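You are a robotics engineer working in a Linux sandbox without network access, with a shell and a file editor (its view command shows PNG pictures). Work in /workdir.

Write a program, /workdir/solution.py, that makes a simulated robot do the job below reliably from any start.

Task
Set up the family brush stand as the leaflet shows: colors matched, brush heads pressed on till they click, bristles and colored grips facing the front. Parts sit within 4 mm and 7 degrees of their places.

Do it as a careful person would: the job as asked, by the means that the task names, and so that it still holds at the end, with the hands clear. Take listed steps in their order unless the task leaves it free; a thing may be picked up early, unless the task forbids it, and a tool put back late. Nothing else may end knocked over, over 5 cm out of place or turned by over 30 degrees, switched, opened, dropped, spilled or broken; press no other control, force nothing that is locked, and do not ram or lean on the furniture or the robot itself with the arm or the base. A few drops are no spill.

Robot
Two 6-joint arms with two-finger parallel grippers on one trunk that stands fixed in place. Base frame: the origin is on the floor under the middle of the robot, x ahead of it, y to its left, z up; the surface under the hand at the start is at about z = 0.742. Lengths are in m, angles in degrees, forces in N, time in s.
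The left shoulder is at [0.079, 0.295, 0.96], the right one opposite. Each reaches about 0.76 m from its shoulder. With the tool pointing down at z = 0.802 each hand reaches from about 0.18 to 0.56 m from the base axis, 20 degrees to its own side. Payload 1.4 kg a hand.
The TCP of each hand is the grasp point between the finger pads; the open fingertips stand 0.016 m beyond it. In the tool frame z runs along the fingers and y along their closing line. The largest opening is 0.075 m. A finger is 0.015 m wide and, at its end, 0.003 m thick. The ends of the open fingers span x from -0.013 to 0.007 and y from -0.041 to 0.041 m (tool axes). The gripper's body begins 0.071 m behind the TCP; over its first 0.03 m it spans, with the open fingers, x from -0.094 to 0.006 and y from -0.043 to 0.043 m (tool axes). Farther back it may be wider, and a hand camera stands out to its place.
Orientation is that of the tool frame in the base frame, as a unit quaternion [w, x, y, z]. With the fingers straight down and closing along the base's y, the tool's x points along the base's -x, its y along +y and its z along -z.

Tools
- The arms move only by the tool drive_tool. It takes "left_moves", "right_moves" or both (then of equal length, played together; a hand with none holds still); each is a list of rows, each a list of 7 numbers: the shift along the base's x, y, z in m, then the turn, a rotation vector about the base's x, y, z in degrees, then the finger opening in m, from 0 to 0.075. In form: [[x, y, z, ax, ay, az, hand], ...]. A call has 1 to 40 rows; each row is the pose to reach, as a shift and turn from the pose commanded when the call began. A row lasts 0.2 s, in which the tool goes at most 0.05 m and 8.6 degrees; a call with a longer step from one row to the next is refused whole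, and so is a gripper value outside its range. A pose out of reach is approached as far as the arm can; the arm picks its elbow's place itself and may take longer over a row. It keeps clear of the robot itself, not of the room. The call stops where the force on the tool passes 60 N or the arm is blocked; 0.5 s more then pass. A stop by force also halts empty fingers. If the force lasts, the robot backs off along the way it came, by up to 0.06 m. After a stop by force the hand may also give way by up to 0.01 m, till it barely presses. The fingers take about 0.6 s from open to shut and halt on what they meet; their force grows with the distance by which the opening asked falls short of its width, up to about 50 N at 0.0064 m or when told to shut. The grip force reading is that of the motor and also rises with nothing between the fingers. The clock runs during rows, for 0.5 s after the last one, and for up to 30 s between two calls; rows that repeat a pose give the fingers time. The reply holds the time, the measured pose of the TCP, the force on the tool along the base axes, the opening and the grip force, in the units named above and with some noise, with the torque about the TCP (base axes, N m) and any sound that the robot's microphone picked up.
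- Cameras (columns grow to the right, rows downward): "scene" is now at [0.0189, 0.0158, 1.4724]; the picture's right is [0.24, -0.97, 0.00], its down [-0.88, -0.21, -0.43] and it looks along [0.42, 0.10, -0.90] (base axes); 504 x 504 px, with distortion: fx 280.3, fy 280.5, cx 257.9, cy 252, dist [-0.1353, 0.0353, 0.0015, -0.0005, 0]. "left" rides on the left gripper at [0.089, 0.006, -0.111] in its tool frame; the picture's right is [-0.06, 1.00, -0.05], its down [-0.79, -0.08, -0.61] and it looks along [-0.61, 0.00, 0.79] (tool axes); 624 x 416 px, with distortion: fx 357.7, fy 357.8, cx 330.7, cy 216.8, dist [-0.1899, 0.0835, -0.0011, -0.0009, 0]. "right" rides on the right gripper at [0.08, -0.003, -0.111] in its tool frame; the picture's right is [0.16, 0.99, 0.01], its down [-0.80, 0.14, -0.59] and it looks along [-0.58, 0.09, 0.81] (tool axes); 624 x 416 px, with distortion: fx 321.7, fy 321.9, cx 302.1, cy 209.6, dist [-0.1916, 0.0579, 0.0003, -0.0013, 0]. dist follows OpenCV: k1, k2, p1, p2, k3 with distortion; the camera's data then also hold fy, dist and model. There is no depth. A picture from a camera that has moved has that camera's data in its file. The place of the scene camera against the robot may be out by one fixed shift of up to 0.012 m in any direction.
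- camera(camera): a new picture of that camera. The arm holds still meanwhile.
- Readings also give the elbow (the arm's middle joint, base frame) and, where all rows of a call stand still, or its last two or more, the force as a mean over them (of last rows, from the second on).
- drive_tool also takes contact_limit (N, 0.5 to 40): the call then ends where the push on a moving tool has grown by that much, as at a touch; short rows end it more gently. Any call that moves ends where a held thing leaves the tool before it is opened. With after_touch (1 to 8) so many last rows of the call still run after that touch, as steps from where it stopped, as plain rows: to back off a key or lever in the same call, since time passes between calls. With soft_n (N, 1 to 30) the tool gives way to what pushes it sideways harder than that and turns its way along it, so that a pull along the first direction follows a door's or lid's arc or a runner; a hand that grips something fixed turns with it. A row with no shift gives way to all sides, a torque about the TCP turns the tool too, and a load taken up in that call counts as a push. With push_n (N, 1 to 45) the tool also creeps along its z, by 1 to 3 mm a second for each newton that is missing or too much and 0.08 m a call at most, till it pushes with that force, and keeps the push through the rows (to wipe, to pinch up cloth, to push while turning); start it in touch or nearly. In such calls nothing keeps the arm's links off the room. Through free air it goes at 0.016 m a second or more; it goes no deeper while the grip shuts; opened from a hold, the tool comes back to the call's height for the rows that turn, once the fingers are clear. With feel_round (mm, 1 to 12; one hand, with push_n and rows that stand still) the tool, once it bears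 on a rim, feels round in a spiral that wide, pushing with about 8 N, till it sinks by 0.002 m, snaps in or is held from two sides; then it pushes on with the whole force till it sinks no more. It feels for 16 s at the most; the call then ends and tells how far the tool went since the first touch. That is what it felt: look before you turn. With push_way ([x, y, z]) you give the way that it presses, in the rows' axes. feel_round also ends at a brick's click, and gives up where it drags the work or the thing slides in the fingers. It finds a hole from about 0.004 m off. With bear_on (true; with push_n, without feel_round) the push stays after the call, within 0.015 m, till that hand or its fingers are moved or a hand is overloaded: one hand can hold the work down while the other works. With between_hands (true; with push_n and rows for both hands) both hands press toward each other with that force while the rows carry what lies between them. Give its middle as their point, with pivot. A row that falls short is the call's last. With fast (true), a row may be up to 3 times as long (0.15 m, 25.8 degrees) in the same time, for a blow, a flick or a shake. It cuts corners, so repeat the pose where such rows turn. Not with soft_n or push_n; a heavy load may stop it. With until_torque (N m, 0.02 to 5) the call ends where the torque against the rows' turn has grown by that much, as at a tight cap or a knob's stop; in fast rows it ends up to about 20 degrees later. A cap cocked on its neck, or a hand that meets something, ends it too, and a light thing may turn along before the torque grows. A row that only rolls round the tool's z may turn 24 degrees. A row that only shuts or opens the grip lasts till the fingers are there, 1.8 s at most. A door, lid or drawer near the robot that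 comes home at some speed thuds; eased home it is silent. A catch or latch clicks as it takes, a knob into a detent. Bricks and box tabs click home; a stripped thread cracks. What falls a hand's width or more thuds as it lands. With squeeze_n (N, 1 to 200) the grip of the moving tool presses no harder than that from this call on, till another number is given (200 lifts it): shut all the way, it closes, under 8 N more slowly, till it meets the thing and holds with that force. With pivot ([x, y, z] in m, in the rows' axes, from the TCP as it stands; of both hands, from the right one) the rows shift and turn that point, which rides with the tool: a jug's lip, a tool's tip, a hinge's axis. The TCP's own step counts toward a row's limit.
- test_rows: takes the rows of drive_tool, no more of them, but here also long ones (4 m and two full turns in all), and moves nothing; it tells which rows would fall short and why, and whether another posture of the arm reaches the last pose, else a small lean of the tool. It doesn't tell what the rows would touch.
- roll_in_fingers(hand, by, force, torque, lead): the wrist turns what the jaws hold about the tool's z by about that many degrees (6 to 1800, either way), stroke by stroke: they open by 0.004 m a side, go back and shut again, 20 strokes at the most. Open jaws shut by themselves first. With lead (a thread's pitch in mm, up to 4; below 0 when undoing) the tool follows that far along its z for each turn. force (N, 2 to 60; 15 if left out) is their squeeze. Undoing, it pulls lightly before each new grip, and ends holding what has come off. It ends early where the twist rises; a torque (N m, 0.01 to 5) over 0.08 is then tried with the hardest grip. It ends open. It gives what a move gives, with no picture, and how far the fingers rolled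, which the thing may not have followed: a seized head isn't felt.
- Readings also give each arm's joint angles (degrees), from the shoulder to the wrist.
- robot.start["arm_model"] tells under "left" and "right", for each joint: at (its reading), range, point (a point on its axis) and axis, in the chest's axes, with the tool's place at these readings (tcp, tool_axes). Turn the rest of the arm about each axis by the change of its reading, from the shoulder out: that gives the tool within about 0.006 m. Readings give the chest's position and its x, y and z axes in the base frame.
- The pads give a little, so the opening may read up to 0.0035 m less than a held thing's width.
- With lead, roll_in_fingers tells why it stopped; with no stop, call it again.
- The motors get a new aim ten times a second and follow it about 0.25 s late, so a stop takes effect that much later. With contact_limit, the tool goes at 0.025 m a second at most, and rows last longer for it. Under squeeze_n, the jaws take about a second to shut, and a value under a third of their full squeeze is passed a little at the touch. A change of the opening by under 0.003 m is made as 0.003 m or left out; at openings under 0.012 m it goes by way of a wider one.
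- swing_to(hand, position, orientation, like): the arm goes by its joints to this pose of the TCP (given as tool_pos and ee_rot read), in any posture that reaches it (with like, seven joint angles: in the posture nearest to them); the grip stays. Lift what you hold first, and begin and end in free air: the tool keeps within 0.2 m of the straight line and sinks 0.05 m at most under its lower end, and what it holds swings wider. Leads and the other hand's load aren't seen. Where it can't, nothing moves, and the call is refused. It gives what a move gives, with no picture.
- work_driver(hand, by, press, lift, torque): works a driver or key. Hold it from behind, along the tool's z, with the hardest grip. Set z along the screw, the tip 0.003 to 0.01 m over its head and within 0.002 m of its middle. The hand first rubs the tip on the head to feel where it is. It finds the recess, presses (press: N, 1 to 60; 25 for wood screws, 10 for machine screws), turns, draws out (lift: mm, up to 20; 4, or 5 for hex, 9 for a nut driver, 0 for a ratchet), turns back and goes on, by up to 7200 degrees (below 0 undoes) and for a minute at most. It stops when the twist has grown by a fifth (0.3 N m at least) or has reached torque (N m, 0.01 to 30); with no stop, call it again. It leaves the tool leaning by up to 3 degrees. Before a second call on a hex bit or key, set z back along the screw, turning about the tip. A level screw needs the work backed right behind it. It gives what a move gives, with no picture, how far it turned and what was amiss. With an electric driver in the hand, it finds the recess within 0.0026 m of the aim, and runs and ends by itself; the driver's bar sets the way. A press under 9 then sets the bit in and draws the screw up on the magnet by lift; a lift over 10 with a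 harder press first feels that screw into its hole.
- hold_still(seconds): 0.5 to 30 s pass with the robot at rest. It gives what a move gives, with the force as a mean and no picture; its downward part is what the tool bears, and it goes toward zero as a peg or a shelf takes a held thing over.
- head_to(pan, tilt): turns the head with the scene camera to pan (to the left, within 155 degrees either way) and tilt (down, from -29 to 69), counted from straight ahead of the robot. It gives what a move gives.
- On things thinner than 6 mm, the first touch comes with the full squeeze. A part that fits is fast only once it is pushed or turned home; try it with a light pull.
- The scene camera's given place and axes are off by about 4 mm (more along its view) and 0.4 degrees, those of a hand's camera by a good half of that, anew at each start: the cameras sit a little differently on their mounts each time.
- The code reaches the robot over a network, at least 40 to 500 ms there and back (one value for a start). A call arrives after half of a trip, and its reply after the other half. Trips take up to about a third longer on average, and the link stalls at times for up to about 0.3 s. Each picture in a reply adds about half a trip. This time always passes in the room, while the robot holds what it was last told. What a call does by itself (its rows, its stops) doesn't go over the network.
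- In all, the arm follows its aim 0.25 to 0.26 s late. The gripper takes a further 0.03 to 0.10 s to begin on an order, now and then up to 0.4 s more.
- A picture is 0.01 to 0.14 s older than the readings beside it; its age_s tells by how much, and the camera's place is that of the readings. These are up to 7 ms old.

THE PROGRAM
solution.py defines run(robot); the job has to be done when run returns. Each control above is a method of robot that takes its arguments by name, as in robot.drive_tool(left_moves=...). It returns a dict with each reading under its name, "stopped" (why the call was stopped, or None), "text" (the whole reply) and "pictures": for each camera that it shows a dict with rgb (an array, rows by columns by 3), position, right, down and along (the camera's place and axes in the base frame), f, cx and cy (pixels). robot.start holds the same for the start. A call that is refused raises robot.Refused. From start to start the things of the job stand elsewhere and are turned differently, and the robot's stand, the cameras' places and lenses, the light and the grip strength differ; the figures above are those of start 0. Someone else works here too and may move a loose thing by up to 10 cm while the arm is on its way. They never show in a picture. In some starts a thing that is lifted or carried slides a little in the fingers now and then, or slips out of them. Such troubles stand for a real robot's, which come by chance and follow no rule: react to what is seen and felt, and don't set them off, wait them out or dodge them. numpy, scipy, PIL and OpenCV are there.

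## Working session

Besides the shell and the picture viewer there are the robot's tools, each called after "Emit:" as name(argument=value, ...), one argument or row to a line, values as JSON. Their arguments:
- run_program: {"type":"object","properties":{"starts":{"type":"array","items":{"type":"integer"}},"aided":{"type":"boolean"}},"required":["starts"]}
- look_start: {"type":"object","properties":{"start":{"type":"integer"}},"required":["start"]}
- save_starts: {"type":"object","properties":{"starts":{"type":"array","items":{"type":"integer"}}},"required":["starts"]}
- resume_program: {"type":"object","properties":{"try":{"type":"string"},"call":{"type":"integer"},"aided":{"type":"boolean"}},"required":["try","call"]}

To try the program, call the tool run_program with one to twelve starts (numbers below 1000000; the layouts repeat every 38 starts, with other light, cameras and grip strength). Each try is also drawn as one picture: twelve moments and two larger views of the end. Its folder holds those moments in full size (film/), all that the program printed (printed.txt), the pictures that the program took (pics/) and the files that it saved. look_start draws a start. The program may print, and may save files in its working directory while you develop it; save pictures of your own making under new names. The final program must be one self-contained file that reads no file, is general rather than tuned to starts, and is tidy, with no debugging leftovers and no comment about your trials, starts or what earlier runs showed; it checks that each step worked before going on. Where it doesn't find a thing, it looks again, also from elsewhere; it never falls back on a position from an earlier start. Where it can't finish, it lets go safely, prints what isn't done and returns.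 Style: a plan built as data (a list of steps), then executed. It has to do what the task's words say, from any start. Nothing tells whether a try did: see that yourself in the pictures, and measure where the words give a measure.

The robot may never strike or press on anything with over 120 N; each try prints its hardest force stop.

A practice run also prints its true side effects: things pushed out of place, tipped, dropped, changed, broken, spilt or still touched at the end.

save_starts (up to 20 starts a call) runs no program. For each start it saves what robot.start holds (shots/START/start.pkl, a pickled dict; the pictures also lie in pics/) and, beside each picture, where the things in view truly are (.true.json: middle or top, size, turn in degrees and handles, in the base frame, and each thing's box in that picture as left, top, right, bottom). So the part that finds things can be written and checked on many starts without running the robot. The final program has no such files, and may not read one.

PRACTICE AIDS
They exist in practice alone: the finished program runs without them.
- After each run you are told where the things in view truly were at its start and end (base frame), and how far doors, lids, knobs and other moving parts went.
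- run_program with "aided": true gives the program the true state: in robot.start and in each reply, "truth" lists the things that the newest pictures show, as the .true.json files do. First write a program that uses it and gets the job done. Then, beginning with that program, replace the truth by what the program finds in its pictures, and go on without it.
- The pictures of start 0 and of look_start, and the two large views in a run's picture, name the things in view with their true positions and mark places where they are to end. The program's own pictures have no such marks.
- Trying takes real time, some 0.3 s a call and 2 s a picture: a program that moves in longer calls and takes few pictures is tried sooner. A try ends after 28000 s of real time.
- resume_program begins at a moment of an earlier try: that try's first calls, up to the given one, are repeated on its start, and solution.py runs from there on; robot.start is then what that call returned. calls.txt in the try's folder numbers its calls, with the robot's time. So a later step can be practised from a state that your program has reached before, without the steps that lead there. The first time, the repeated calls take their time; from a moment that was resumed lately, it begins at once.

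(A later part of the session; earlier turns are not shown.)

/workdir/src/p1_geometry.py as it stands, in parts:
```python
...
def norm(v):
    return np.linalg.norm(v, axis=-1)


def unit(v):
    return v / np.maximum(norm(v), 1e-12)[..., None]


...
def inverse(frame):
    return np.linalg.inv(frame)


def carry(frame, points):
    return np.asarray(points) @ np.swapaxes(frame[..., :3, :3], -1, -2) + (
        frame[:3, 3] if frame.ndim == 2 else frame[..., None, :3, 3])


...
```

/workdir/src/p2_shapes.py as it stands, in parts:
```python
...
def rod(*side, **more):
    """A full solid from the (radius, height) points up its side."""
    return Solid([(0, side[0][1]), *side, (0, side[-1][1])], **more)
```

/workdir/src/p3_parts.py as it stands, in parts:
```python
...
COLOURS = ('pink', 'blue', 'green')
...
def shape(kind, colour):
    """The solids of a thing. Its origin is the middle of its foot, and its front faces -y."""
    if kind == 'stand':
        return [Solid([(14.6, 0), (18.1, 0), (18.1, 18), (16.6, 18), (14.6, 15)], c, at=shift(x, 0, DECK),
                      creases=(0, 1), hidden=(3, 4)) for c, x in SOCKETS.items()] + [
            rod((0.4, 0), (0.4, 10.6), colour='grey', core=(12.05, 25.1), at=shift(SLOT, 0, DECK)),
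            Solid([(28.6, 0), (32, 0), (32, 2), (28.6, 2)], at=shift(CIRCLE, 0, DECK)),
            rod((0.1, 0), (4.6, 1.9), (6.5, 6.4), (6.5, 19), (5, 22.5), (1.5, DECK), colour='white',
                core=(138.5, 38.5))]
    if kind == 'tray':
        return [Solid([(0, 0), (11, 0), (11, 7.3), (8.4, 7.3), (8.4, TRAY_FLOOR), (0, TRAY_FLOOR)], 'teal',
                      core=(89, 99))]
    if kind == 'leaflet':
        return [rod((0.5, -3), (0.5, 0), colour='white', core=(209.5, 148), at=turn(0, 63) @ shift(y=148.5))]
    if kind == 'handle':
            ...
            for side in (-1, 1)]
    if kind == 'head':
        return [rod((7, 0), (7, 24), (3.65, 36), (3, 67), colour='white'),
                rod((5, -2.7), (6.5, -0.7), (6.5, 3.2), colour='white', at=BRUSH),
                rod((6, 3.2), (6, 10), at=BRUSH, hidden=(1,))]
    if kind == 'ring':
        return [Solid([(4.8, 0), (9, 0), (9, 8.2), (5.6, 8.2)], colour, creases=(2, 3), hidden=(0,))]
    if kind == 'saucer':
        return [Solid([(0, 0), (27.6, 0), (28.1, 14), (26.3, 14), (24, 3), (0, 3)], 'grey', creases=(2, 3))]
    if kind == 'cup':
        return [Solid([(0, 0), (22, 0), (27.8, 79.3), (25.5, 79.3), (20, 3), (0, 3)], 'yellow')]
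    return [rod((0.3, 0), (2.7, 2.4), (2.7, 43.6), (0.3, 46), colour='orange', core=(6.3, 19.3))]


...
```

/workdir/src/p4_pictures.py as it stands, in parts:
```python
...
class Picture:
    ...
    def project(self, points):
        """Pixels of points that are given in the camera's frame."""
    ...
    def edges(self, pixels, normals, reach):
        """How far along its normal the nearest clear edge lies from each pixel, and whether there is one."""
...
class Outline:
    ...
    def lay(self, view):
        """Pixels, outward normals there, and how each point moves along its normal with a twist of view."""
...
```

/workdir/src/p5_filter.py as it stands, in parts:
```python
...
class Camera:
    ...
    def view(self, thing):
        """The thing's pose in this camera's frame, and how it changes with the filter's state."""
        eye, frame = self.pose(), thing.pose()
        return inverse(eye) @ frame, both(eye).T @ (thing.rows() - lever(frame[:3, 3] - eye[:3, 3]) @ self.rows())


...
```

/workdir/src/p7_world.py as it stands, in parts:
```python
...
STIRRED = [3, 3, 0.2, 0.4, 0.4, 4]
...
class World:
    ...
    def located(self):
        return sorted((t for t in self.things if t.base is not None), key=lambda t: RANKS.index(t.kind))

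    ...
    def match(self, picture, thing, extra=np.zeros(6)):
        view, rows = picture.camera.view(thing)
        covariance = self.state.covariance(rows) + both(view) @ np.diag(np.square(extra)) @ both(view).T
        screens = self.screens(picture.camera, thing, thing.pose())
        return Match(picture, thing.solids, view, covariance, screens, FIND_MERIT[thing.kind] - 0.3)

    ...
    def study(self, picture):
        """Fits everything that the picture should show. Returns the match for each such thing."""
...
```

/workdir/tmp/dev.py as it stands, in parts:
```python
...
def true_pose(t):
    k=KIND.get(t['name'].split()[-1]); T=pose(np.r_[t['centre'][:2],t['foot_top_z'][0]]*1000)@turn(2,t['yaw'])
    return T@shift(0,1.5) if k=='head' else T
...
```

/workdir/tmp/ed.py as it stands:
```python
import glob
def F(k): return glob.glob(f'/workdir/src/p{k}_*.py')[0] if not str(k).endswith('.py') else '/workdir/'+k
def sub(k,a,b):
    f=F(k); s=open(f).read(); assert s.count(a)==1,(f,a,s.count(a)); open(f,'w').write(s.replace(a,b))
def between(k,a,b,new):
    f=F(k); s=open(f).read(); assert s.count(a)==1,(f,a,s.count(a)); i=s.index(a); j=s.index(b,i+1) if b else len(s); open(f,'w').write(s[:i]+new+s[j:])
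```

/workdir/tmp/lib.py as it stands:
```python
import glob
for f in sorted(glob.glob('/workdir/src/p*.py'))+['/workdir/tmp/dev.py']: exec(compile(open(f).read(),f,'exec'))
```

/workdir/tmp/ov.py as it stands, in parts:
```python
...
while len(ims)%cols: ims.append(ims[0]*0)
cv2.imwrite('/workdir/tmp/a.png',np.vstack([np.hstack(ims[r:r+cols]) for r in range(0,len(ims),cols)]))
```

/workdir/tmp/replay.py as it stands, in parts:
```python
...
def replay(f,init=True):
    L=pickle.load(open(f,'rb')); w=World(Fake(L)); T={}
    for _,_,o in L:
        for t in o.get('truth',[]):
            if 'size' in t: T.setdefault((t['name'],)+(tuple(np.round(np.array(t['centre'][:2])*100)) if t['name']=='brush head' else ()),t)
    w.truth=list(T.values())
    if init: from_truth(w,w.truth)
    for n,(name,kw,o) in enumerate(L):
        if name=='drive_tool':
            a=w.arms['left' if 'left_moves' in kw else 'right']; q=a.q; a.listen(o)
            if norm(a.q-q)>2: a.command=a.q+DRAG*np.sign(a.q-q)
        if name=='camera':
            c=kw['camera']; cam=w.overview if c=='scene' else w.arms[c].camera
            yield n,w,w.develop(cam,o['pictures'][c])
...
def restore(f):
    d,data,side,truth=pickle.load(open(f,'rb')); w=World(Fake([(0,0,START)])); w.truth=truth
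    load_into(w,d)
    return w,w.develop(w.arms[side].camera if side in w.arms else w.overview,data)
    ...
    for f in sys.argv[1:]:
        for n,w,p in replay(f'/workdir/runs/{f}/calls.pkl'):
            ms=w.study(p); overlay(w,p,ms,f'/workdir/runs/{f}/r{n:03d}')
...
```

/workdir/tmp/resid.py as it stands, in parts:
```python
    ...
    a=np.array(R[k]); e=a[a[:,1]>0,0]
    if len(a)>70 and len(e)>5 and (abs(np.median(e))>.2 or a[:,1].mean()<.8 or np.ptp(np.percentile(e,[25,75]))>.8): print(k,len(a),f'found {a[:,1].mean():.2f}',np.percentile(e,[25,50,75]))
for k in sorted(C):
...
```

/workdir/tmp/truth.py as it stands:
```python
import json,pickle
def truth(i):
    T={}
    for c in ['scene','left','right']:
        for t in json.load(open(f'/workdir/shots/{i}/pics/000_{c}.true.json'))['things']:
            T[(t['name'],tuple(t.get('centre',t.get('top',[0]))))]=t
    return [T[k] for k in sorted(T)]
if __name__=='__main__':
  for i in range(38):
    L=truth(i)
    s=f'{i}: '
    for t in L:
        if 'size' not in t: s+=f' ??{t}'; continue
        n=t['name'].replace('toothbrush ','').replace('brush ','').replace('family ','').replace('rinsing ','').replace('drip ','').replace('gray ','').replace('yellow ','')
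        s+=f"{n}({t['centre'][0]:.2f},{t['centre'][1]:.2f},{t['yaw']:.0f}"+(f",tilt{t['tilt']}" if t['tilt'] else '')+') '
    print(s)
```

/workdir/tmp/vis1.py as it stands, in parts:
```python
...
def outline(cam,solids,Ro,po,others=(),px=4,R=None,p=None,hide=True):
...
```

```bash
cd /workdir && cat > tmp/zoom.py <<'E'
from replay import *
# zoom.py run:n:name[:z[:half]] ... -> tmp/a.png: raw and overlay crops round a thing
ims=[]; cols=int(sys.argv[1]); S=int(sys.argv[2])
for a in sys.argv[3:]:
    r,n,name,*m=a.split(':'); d=glob.glob('/workdir/runs/'+r+'*')[-1]; w,p=restore(f'{d}/s{int(n):03d}.pkl'); ms=w.study(p)
    o=np.array([float(x) for x in m[0].split(',')]) if m else None; best=None
    for t in w.located():
        if t.name.replace(' ','')==name:
            c=carry(p.camera.view(t)[0],o if o is not None else [0,0,t.height/2]); u=p.project(c)
            if best is None or norm(u-p.size/2)<best[0]: best=(norm(u-p.size/2),u,c,t)
    _,u,c,t=best; half=(float(m[1]) if len(m)>1 else 1.2*max(t.radius,t.height/2))*p.focal[0]/c[2]; k=S/2/half
    M=np.array([[-k,0,S/2+k*u[0]],[0,-k,S/2+k*u[1]]]); raw=cv2.warpAffine(p.rgb[...,::-1].astype(np.uint8),M,(S,S),flags=cv2.INTER_CUBIC); im=raw.copy()
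    for x,mm in ms.items():
        if hasattr(mm,'outline'):
            for v in mm.outline.lay(mm.view)[0]: cv2.circle(im,tuple(int(z) for z in (M@np.r_[v,1])*8),8,(255,0,255) if mm.good else (0,0,255),-1,cv2.LINE_AA,3)
    cv2.putText(raw,f'{r[-7:]}:{n}',(3,14),0,.45,(0,255,255),1); ims.append(np.vstack([raw,im]))
while len(ims)%cols: ims.append(0*ims[0])
cv2.imwrite('/workdir/tmp/a.png',np.vstack([np.hstack(ims[r:r+cols]) for r in range(0,len(ims),cols)]))
E
cd tmp; python3 zoom.py 5 290 021_start11:18:stand:80,0,24:70 021_start20:20:stand:80,0,24:70 021_start11:69:saucer 021_start20:67:saucer 021_start20:28:cup
```

```text
(no output)
```

View /workdir/tmp/a.png

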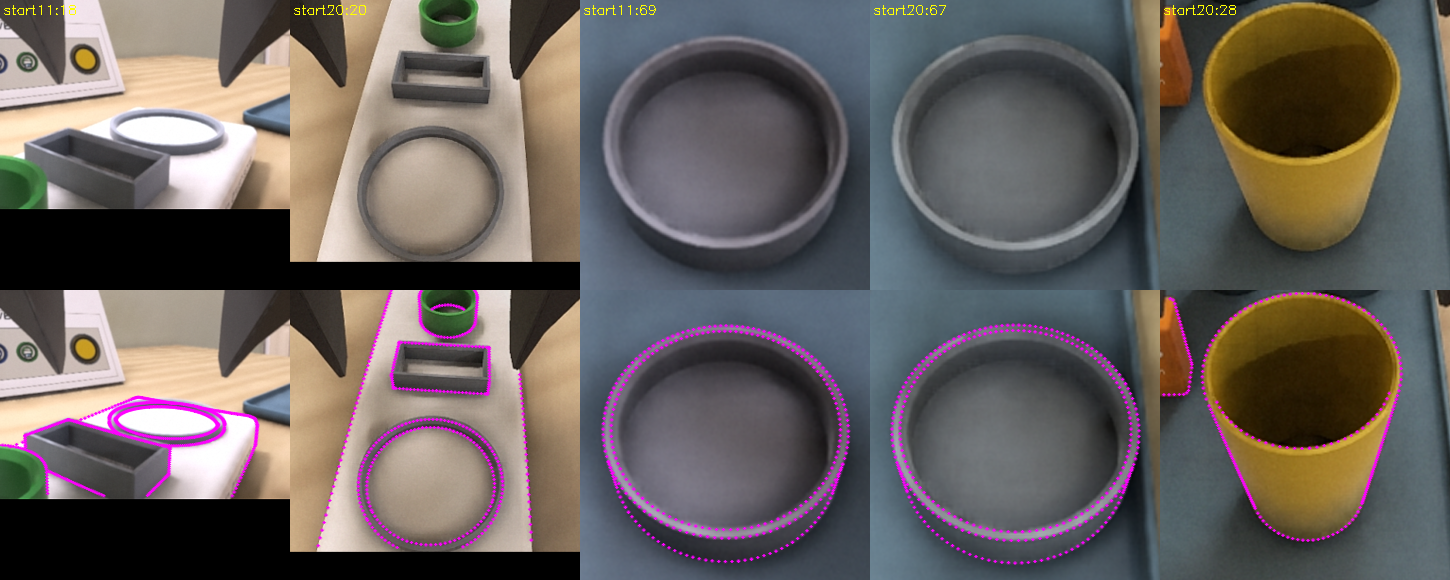

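```bash
cd /workdir && cat > tmp/resid2.py <<'E'
from replay import *
import collections
R=collections.defaultdict(list); kinds=sys.argv[1].split(','); STIRRED[:]=[0]*6; Q=collections.defaultdict(list)
for f in sorted(sum([glob.glob(f'/workdir/runs/{r}*/s*.pkl') for r in sys.argv[2:]],[])):
    w,p=restore(f)
    for t in w.located():
        v=p.camera.view(t)[0]
        if t.kind not in kinds or norm(v[:3,3])>300 or v[2,3]<50: continue
        m=w.match(p,t,[.5,.5,.3,.1,.1,.5])
        if not hasattr(m,'outline') or m.score<0.6 or m.quality<.4: continue
        Q[t.kind].append((m.quality,m.score)); o=m.outline; px,nn,sl=o.lay(m.view); off,ok=p.edges(px,nn,2.5); eye=inverse(m.view)[:3,3]
        for r,e,k,col in zip(o.rows,off,ok,o.colours):
            q=r[:3].copy(); tag=''; d=norm(eye-q)
            if d>260: continue
            if t.kind=='stand':
                c=min([-112,-60,-8,40,104],key=lambda x:abs(x-q[0])-(12 if x==104 else 0)); tag={40:'slot',104:'circ'}.get(c,'sock'); q[0]-=c
                if abs(q[1])>36 or abs(r[0])>138: tag='body'
            side=r[6:8]@unit(eye[:2]-r[:2])/max(norm(r[6:8]),1e-6); side='flank' if abs(r[5])>.5 else 'near' if side>.4 else 'far' if side<-.4 else 'side'
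            rad=round(float(norm(q[:2])),1) if side!='flank' and tag not in('slot','body') and t.kind!='floss' else 0
            z=round(float(q[2]),1) if side!='flank' else int(q[2]//12*12)
            if t.kind=='handle' and col in COLOURS: tag='patch'; z=round(float(unit((eye-q)[:2])@unit(q[:2]))*4)/4; 
            if t.kind=='head' and q[2]>60: tag,rad,z,side='brush',0,round(float(q[1])/2)*2,'axial' if abs(r[4])>.5 else 'near' if r[7]*eye[1]>0 else 'far'
            R[t.kind,tag,z,rad,side].append((e*d/p.focal[0],k))
for k in sorted(R):
    a=np.array(R[k]); e=a[a[:,1]>0,0]
    if len(a)>25 and len(e)>5: print(*k,len(a),f'found {a[:,1].mean():.2f}',np.percentile(e,[25,50,75]))
print({k:np.mean(v,0) for k,v in Q.items()})
E
cd tmp; python3 resid2.py stand,saucer,cup,head,handle 021_start11 021_start20; python3 zoom.py 7 210 021_start11:{73,75,77,79}:head:0,0,62:17 021_start20:{81,83,85}:head:0,0,62:17
```

```text
cup  0 0 flank 80 found 1.00 [0.29 0.4  0.51]
cup  0.0 22.0 near 125 found 1.00 [-0.07  0.    0.07]
cup  0.0 22.0 side 33 found 1.00 [0.27 0.35 0.46]
cup  12 0 flank 99 found 1.00 [0.18 0.3  0.4 ]
cup  24 0 flank 107 found 1.00 [0.14 0.21 0.33]
cup  36 0 flank 109 found 1.00 [0.08 0.15 0.24]
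cup  48 0 flank 120 found 1.00 [-0.    0.06  0.13]
cup  60 0 flank 120 found 1.00 [-0.2  -0.04  0.02]
cup  72 0 flank 79 found 0.99 [-0.29 -0.2  -0.08]
cup  79.3 25.5 far 247 found 1.00 [-0.03  0.02  0.06]
cup  79.3 25.5 side 90 found 1.00 [-0.09  0.01  0.07]
cup  79.3 27.8 far 476 found 0.97 [-0.1  0.   0.1]
cup  79.3 27.8 side 156 found 1.00 [-0.26 -0.18 -0.08]
handle  12 0 flank 103 found 1.00 [-0.46 -0.11  0.05]
handle  24 0 flank 217 found 0.98 [-0.18 -0.    0.07]
handle  36 0 flank 380 found 0.98 [-0.2  -0.    0.07]
handle  48 0 flank 468 found 0.99 [-0.29 -0.01  0.06]
handle  60 0 flank 518 found 0.99 [-0.2   0.01  0.09]
handle  72 0 flank 528 found 0.99 [-0.18  0.02  0.12]
handle  84 0 flank 517 found 0.98 [-0.1   0.03  0.14]
handle  96 0 flank 500 found 0.98 [-0.08  0.03  0.18]
handle  108 0 flank 492 found 0.98 [-0.17 -0.04  0.05]
handle  120 0 flank 446 found 0.98 [-0.27 -0.06  0.06]
handle  128.0 12.6 side 49 found 0.98 [-0.57 -0.08  0.06]
handle  132 0 flank 393 found 0.98 [-0.08  0.06  0.2 ]
handle  138.0 9.5 far 198 found 0.99 [-0.08  0.03  0.11]
handle  138.0 9.5 near 310 found 0.98 [-0.06  0.01  0.14]
handle  138.0 9.5 side 234 found 0.95 [-0.1   0.03  0.18]
handle  144 0 flank 346 found 0.98 [-0.14  0.09  0.21]
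handle  146.0 4.4 far 93 found 0.99 [-0.39 -0.17  0.01]
handle  146.0 4.4 side 47 found 1.00 [-0.48 -0.35 -0.09]
handle  156 0 flank 285 found 0.99 [-0.17  0.03  0.2 ]
handle  168.0 0.8 far 56 found 0.91 [-0.05  0.14  0.21]
handle  168.0 0.8 near 41 found 0.93 [-0.4  -0.02  0.07]
handle patch 0.25 0 flank 269 found 1.00 [-0.48 -0.03  0.26]
handle patch 0.25 13.4 side 27 found 0.85 [-0.86 -0.51 -0.22]
handle patch 0.5 0 flank 249 found 1.00 [-0.02  0.06  0.7 ]
handle patch 0.5 13.4 side 32 found 0.38 [-1.07 -0.07  0.6 ]
handle patch 0.75 0 flank 236 found 1.00 [0.01 0.08 0.2 ]
handle patch 1.0 0 flank 428 found 1.00 [-0.01  0.04  0.07]
head  0 0 flank 637 found 1.00 [-0.02  0.06  0.13]
head  0.0 7.0 near 291 found 1.00 [-0.07  0.01  0.06]
head  0.0 7.0 side 119 found 0.99 [-0.1  -0.01  0.05]
head  12 0 flank 841 found 1.00 [-0.02  0.06  0.13]
head  24 0 flank 924 found 1.00 [-0.05  0.02  0.08]
head  24.0 7.0 side 125 found 1.00 [-0.03  0.02  0.07]
head  36 0 flank 884 found 1.00 [-0.11  0.01  0.1 ]
head  48 0 flank 676 found 0.99 [-0.14  0.04  0.14]
head brush -10 0 axial 102 found 0.99 [-0.16  0.13  0.31]
head brush -10 0 near 728 found 0.98 [-0.19  0.05  0.21]
head brush -8 0 axial 144 found 0.99 [-0.28  0.07  0.27]
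head brush -6 0 axial 148 found 0.99 [-0.27  0.06  0.27]
head brush -4 0 axial 142 found 1.00 [-0.22  0.04  0.41]
head brush -4 0 near 246 found 0.98 [-0.32  0.01  0.28]
head brush -2 0 axial 166 found 1.00 [-0.16  0.08  0.22]
head brush 0 0 axial 140 found 0.97 [-0.26  0.06  0.19]
head brush 0 0 far 404 found 0.99 [-0.2   0.04  0.16]
head brush 2 0 axial 151 found 1.00 [0.03 0.1  0.18]
head brush 2 0 far 279 found 0.99 [-0.    0.07  0.16]
saucer  0 0 flank 131 found 0.99 [-0.35 -0.07  0.26]
saucer  0.0 27.6 near 244 found 0.89 [-0.02  0.07  0.38]
saucer  0.0 27.6 side 92 found 0.88 [0.18 0.24 0.33]
saucer  14.0 26.3 far 241 found 1.00 [-0.16 -0.11 -0.04]
saucer  14.0 26.3 near 366 found 0.97 [-0.12 -0.07 -0.01]
saucer  14.0 26.3 side 222 found 0.99 [-0.13 -0.08 -0.03]
saucer  14.0 28.1 far 397 found 0.99 [-0.11 -0.03  0.06]
saucer  14.0 28.1 near 255 found 1.00 [-0.12 -0.07 -0.02]
saucer  14.0 28.1 side 236 found 1.00 [-0.2  -0.17 -0.12]
stand body 0 0 flank 51 found 1.00 [-0.21  0.14  0.39]
stand body 1.9 0 near 133 found 0.60 [-0.76 -0.37  0.31]
stand body 1.9 0 side 26 found 1.00 [-0.32 -0.29 -0.26]
stand body 6.4 0 near 32 found 1.00 [-0.08 -0.05 -0.03]
stand body 6.4 0 side 233 found 1.00 [-0.28 -0.09 -0.01]
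stand body 12 0 flank 86 found 0.99 [0.09 0.28 0.44]
stand body 19.0 0 far 40 found 1.00 [0.02 0.04 0.06]
stand body 19.0 0 side 218 found 1.00 [-0.04  0.    0.04]
stand body 22.5 0 far 786 found 0.99 [-0.13 -0.07  0.01]
stand body 22.5 0 side 81 found 1.00 [-0.11 -0.07 -0.05]
stand body 24.0 0 far 136 found 1.00 [-0.19  0.05  0.23]
stand circ 24 0 flank 41 found 1.00 [-0.3  -0.04  0.11]
stand circ 24.0 28.6 near 767 found 0.99 [-0.08 -0.03  0.02]
stand circ 24.0 28.6 side 230 found 1.00 [-0.1   0.02  0.16]
stand circ 24.0 32.0 near 488 found 1.00 [-0.04  0.02  0.09]
stand circ 24.0 32.0 side 231 found 0.98 [-0.07  0.03  0.11]
stand circ 26.0 28.6 far 496 found 0.90 [-0.41  0.17  0.59]
stand circ 26.0 28.6 side 212 found 1.00 [0.09 0.28 0.45]
stand circ 26.0 32.0 far 864 found 0.86 [-0.78 -0.16  0.24]
stand circ 26.0 32.0 side 265 found 0.98 [0.06 0.41 0.77]
stand slot 24 0 flank 164 found 1.00 [0.09 0.25 0.45]
stand slot 24.0 0 near 383 found 0.99 [-0.03  0.01  0.1 ]
stand slot 24.0 0 side 99 found 0.93 [-0.05  0.08  0.32]
stand slot 34.6 0 far 600 found 0.97 [0.37 0.67 1.  ]
stand slot 34.6 0 side 243 found 0.99 [0.19 0.41 0.67]
stand sock 24 0 flank 168 found 1.00 [-0.08  0.03  0.24]
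stand sock 24.0 14.6 near 81 found 1.00 [-0.13 -0.02  0.1 ]
stand sock 24.0 18.1 near 243 found 1.00 [0.04 0.14 0.25]
stand sock 24.0 18.1 side 85 found 1.00 [0.03 0.16 0.4 ]
stand sock 36 0 flank 91 found 0.99 [0.15 0.28 0.43]
stand sock 42.0 18.1 far 340 found 0.99 [-0.01  0.14  0.39]
stand sock 42.0 18.1 side 115 found 0.97 [0.14 0.3  0.55]
{'stand': array([0.71, 1.3 ]), 'head': array([0.83, 1.24]), 'cup': array([0.87, 1.35]), 'handle': array([0.76, 1.25]), 'saucer': array([0.87, 1.05])}
```

View /workdir/tmp/a.png

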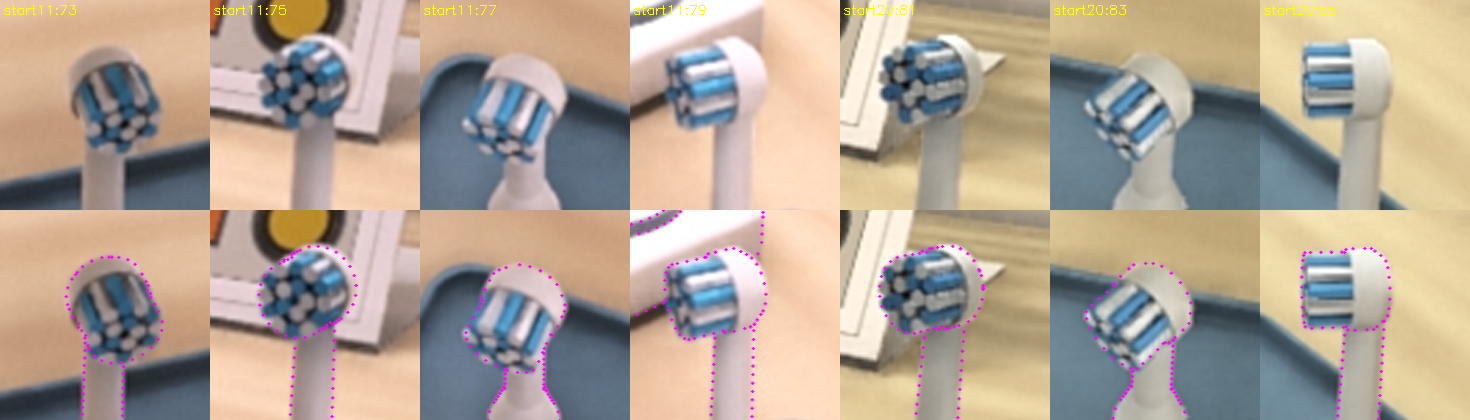

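```bash
cd /workdir && python3 - <<'E'
import sys; sys.path.insert(0,'tmp')
from ed import *
sub(3,"[(14.6, 0), (18.1, 0), (18.1, 18), (16.6, 18), (14.6, 15)]","[(14.7, 0), (18.3, 0), (18.3, 18), (16.7, 18), (14.7, 15)]")
sub(3,"rod((0.4, 0), (0.4, 10.6), colour='grey', core=(12.05, 25.1)","rod((0.2, 0), (0.2, 11.8), colour='grey', core=(12.3, 25.3)")
sub(3,"[(28.6, 0), (32, 0), (32, 2), (28.6, 2)]","[(28.7, 0), (32, 0), (32, 3), (31.2, 4), (29.5, 4), (28.7, 3)]")
sub(3,"[(0, 0), (27.6, 0), (28.1, 14), (26.3, 14), (24, 3), (0, 3)], 'grey', creases=(2, 3))","[(0, 0), (27.9, 0), (27.9, 14), (26.2, 14), (25.6, 3), (0, 3)], 'grey', creases=(2, 3, 4))")
sub(3,"[(0, 0), (22, 0), (27.8, 79.3), (25.5, 79.3), (20, 3), (0, 3)]","[(0, 0), (22.3, 0), (27.6, 79.6), (25.4, 79.6), (20, 3), (0, 3)]")
from truth import truth
import numpy as np
print(sorted(round(t['yaw']) for i in range(38) for t in truth(i) if t['name']=='brush head'))
print({t['name']:t.get('size') for t in truth(0)})
E
cd tmp; python3 resid2.py stand,saucer,cup 021_start11 021_start20 | grep -v body
```

```text
[-154, -152, -148, -145, -134, -132, -128, -128, -121, -121, -117, -116, -115, -115, -109, -109, -109, -108, -107, -104, -104, -103, -101, -101, -100, -100, -100, -98, -98, -98, -97, -97, -97, -97, -97, -97, -97, -96, -96, -96, -96, -96, -96, -96, -95, -95, -95, -95, -93, -93, -92, -92, -91, -91, -90, -90, -90, -90, -89, -89, -89, -89, -89, -89, -89, -89, -88, -88, -88, -88, -87, -87, -87, -86, -86, -86, -86, -86, -86, -85, -85, -85, -83, -83, -81, -81, -81, -80, -78, -78, -78, -75, -74, -74, -73, -71, -68, -68, -68, -66, -65, -65, -64, -64, -60, -59, -57, -57, -53, -49, -45]
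{'blue ring': [0.018, 0.018, 0.008], 'blue toothbrush handle': [0.028, 0.028, 0.168], 'brush head': [0.014, 0.017, 0.074], 'brush head tray': [0.2, 0.22, 0.024], 'family brush stand': [0.29, 0.09, 0.042], 'floss box': [0.018, 0.044, 0.046], 'gray drip saucer': [0.056, 0.056, 0.015], 'green ring': [0.018, 0.018, 0.008], 'green toothbrush handle': [0.028, 0.028, 0.168], 'handle tray': [0.2, 0.22, 0.016], 'pink ring': [0.018, 0.018, 0.008], 'pink toothbrush handle': [0.028, 0.028, 0.168], 'toothbrush leaflet': [0.42, 0.193, 0.265], 'yellow rinsing cup': [0.055, 0.054, 0.08]}
cup  0 0 flank 75 found 1.00 [0.12 0.17 0.22]
cup  0.0 22.3 near 125 found 1.00 [-0.31 -0.15 -0.02]
cup  0.0 22.3 side 35 found 1.00 [-0.01  0.07  0.14]
cup  12 0 flank 104 found 1.00 [0.07 0.12 0.18]
cup  24 0 flank 105 found 1.00 [0.07 0.1  0.13]
cup  36 0 flank 113 found 1.00 [0.03 0.08 0.12]
cup  48 0 flank 114 found 1.00 [-0.    0.05  0.12]
cup  60 0 flank 125 found 1.00 [-0.12 -0.    0.05]
cup  72 0 flank 82 found 1.00 [-0.19 -0.08  0.  ]
cup  79.6 25.4 far 246 found 1.00 [-0.05  0.    0.05]
cup  79.6 25.4 side 89 found 1.00 [-0.11 -0.02  0.01]
cup  79.6 27.6 far 475 found 0.97 [-0.09  0.    0.07]
cup  79.6 27.6 side 155 found 1.00 [-0.15 -0.08 -0.01]
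saucer  0 0 flank 131 found 0.99 [-0.42 -0.11  0.02]
saucer  0.0 27.9 near 244 found 0.92 [-0.35 -0.27 -0.01]
saucer  0.0 27.9 side 103 found 0.88 [-0.18 -0.13 -0.05]
saucer  3.0 25.6 near 353 found 0.94 [-0.6  -0.45  0.76]
saucer  3.0 25.6 side 71 found 1.00 [-0.47 -0.08  0.56]
saucer  14.0 26.2 far 241 found 1.00 [-0.15 -0.11 -0.04]
saucer  14.0 26.2 near 366 found 0.99 [-0.13 -0.08 -0.02]
saucer  14.0 26.2 side 220 found 0.98 [-0.14 -0.11 -0.07]
saucer  14.0 27.9 far 394 found 1.00 [-0.04  0.01  0.09]
saucer  14.0 27.9 near 251 found 1.00 [-0.06 -0.04 -0.02]
saucer  14.0 27.9 side 236 found 1.00 [-0.08 -0.04 -0.  ]
stand circ 24 0 flank 92 found 0.98 [-0.25 -0.04  0.08]
stand circ 24.0 28.7 near 771 found 0.99 [-0.04  0.01  0.08]
stand circ 24.0 28.7 side 218 found 1.00 [-0.01  0.1   0.25]
stand circ 24.0 32.0 near 478 found 1.00 [-0.02  0.04  0.1 ]
stand circ 24.0 32.0 side 229 found 0.99 [-0.09  0.03  0.12]
stand circ 27.0 28.7 far 212 found 1.00 [0.03 0.18 0.32]
stand circ 27.0 28.7 side 197 found 1.00 [0.09 0.21 0.33]
stand circ 27.0 32.0 far 232 found 0.97 [-0.51 -0.15  0.93]
stand circ 27.0 32.0 side 242 found 1.00 [0.19 0.42 0.71]
stand circ 28.0 29.5 far 292 found 1.00 [0.07 0.31 0.44]
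stand circ 28.0 31.2 far 615 found 0.89 [0.4  0.88 1.29]
stand circ 28.0 31.2 side 27 found 1.00 [-0.38 -0.19  0.02]
stand slot 24 0 flank 178 found 0.99 [0.05 0.18 0.28]
stand slot 24.0 0 near 389 found 0.99 [-0.07 -0.    0.09]
stand slot 24.0 0 side 101 found 0.94 [-0.05  0.05  0.23]
stand slot 35.8 0 far 604 found 1.00 [-0.29 -0.04  0.14]
stand slot 35.8 0 side 243 found 1.00 [0.04 0.12 0.22]
stand sock 24 0 flank 167 found 1.00 [-0.2  -0.08  0.02]
stand sock 24.0 14.7 near 83 found 1.00 [0.02 0.06 0.11]
stand sock 24.0 18.3 near 231 found 1.00 [0.   0.07 0.12]
stand sock 24.0 18.3 side 80 found 1.00 [-0.05  0.05  0.15]
stand sock 36 0 flank 91 found 0.98 [-0.01  0.08  0.18]
stand sock 42.0 18.3 far 342 found 1.00 [0.01 0.11 0.25]
stand sock 42.0 18.3 side 116 found 0.98 [0.06 0.18 0.29]
{'stand': array([0.78, 1.36]), 'cup': array([0.91, 1.35]), 'saucer': array([0.73, 0.99])}
```

```bash
cd /workdir && python3 - <<'E'
import sys; sys.path.insert(0,'tmp')
from ed import *
sub(3,"[(28.7, 0), (32, 0), (32, 3), (31.2, 4), (29.5, 4), (28.7, 3)]","[(28.6, 0), (32.1, 0), (32.1, 4.7), (30, 4.7), (28.6, 3.2)]")
sub(3,"[(0, 0), (27.9, 0), (27.9, 14), (26.2, 14), (25.6, 3), (0, 3)], 'grey', creases=(2, 3, 4))","[(0, 0), (27.7, 0), (27.9, 14), (26.35, 14), (24, 3), (0, 3)], 'grey', creases=(2, 3))")
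from truth import truth
import numpy as np
P=[];H=[]
for i in range(38):
    L=truth(i)
    for t in L:
        if t['name'] in('brush head',) or t['name'].endswith('handle'):
            tr=[x for x in L if x['name']==('brush head tray' if t['name']=='brush head' else 'handle tray')][0]; a=np.radians(tr['yaw']); d=(np.array(t['centre'][:2])-tr['centre'][:2])*1000
            l=[d@[np.cos(a),np.sin(a)],d@[-np.sin(a),np.cos(a)],(t['foot_top_z'][0]-tr['foot_top_z'][0])*1000]
            (P if t['name']=='brush head' else H).append(tuple(np.round(l).astype(int).tolist()))
import collections
print(collections.Counter(P)); print(collections.Counter(H))
E
cd tmp; python3 zoom.py 4 300 021_start20:{73,77,89}:head:0,0,15:45 021_start20:51:tray:0,0,0:140
```

```text
Counter({(-60, 63, 8): 6, (60, 63, 8): 6, (0, 64, 8): 5, (-1, 63, 8): 5, (60, 64, 8): 4, (-1, 64, 8): 4, (0, 63, 8): 4, (-60, 64, 8): 3, (-61, 64, 8): 2, (2, 64, 8): 2, (1, 64, 8): 2, (60, 79, 4): 1, (-24, 74, 4): 1, (-81, 68, 4): 1, (49, 55, 4): 1, (62, 34, 4): 1, (-1, 65, 8): 1, (-16, 47, 4): 1, (48, 77, 4): 1, (-81, 75, 4): 1, (-73, 42, 4): 1, (16, 52, 4): 1, (28, 52, 4): 1, (-59, 63, 8): 1, (74, 64, 4): 1, (44, 69, 4): 1, (-82, 61, 4): 1, (61, 63, 8): 1, (62, 64, 8): 1, (-67, 80, 4): 1, (52, 85, 4): 1, (85, 59, 4): 1, (11, 72, 4): 1, (-58, 78, 4): 1, (-78, 86, 4): 1, (22, 46, 4): 1, (62, 49, 4): 1, (40, 49, 4): 1, (-35, 50, 4): 1, (58, 80, 4): 1, (6, 41, 4): 1, (-74, 48, 4): 1, (58, 40, 4): 1, (-68, 52, 4): 1, (18, 76, 4): 1, (-44, 67, 4): 1, (83, 51, 4): 1, (-51, 39, 4): 1, (76, 58, 4): 1, (46, 47, 4): 1, (-82, 83, 4): 1, (-12, 87, 4): 1, (-49, 53, 4): 1, (59, 64, 8): 1, (63, 41, 4): 1, (-60, 62, 8): 1, (10, 35, 4): 1, (38, 66, 4): 1, (-79, 81, 4): 1, (76, 57, 4): 1, (-66, 46, 4): 1, (49, 44, 4): 1, (-3, 42, 4):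 1, (-55, 40, 4): 1, (-61, 65, 8): 1, (49, 72, 4): 1, (74, 43, 4): 1, (-81, 57, 4): 1, (-61, 63, 8): 1, (-19, 43, 4): 1, (70, 40, 4): 1, (-74, 79, 4): 1, (72, 54, 4): 1, (25, 58, 4): 1, (-59, 64, 8): 1, (-46, 69, 4): 1, (-44, 49, 4): 1, (46, 63, 4): 1, (-59, 65, 8): 1})
Counter({(0, 65, 4): 21, (60, 65, 4): 16, (-60, 65, 4): 14, (-60, 64, 4): 7, (60, 64, 4): 6, (-1, 65, 4): 6, (-61, 65, 4): 5, (60, 66, 4): 5, (1, 65, 4): 4, (-59, 65, 4): 4, (0, 64, 4): 3, (-60, 66, 4): 3, (61, 65, 4): 3, (59, 65, 4): 2, (-59, 66, 4): 2, (-61, 64, 4): 2, (61, 64, 4): 2, (61, 66, 4): 1, (-61, 66, 4): 1, (59, 66, 4): 1, (-1, 64, 4): 1, (1, 64, 4): 1, (0, 66, 4): 1})
```

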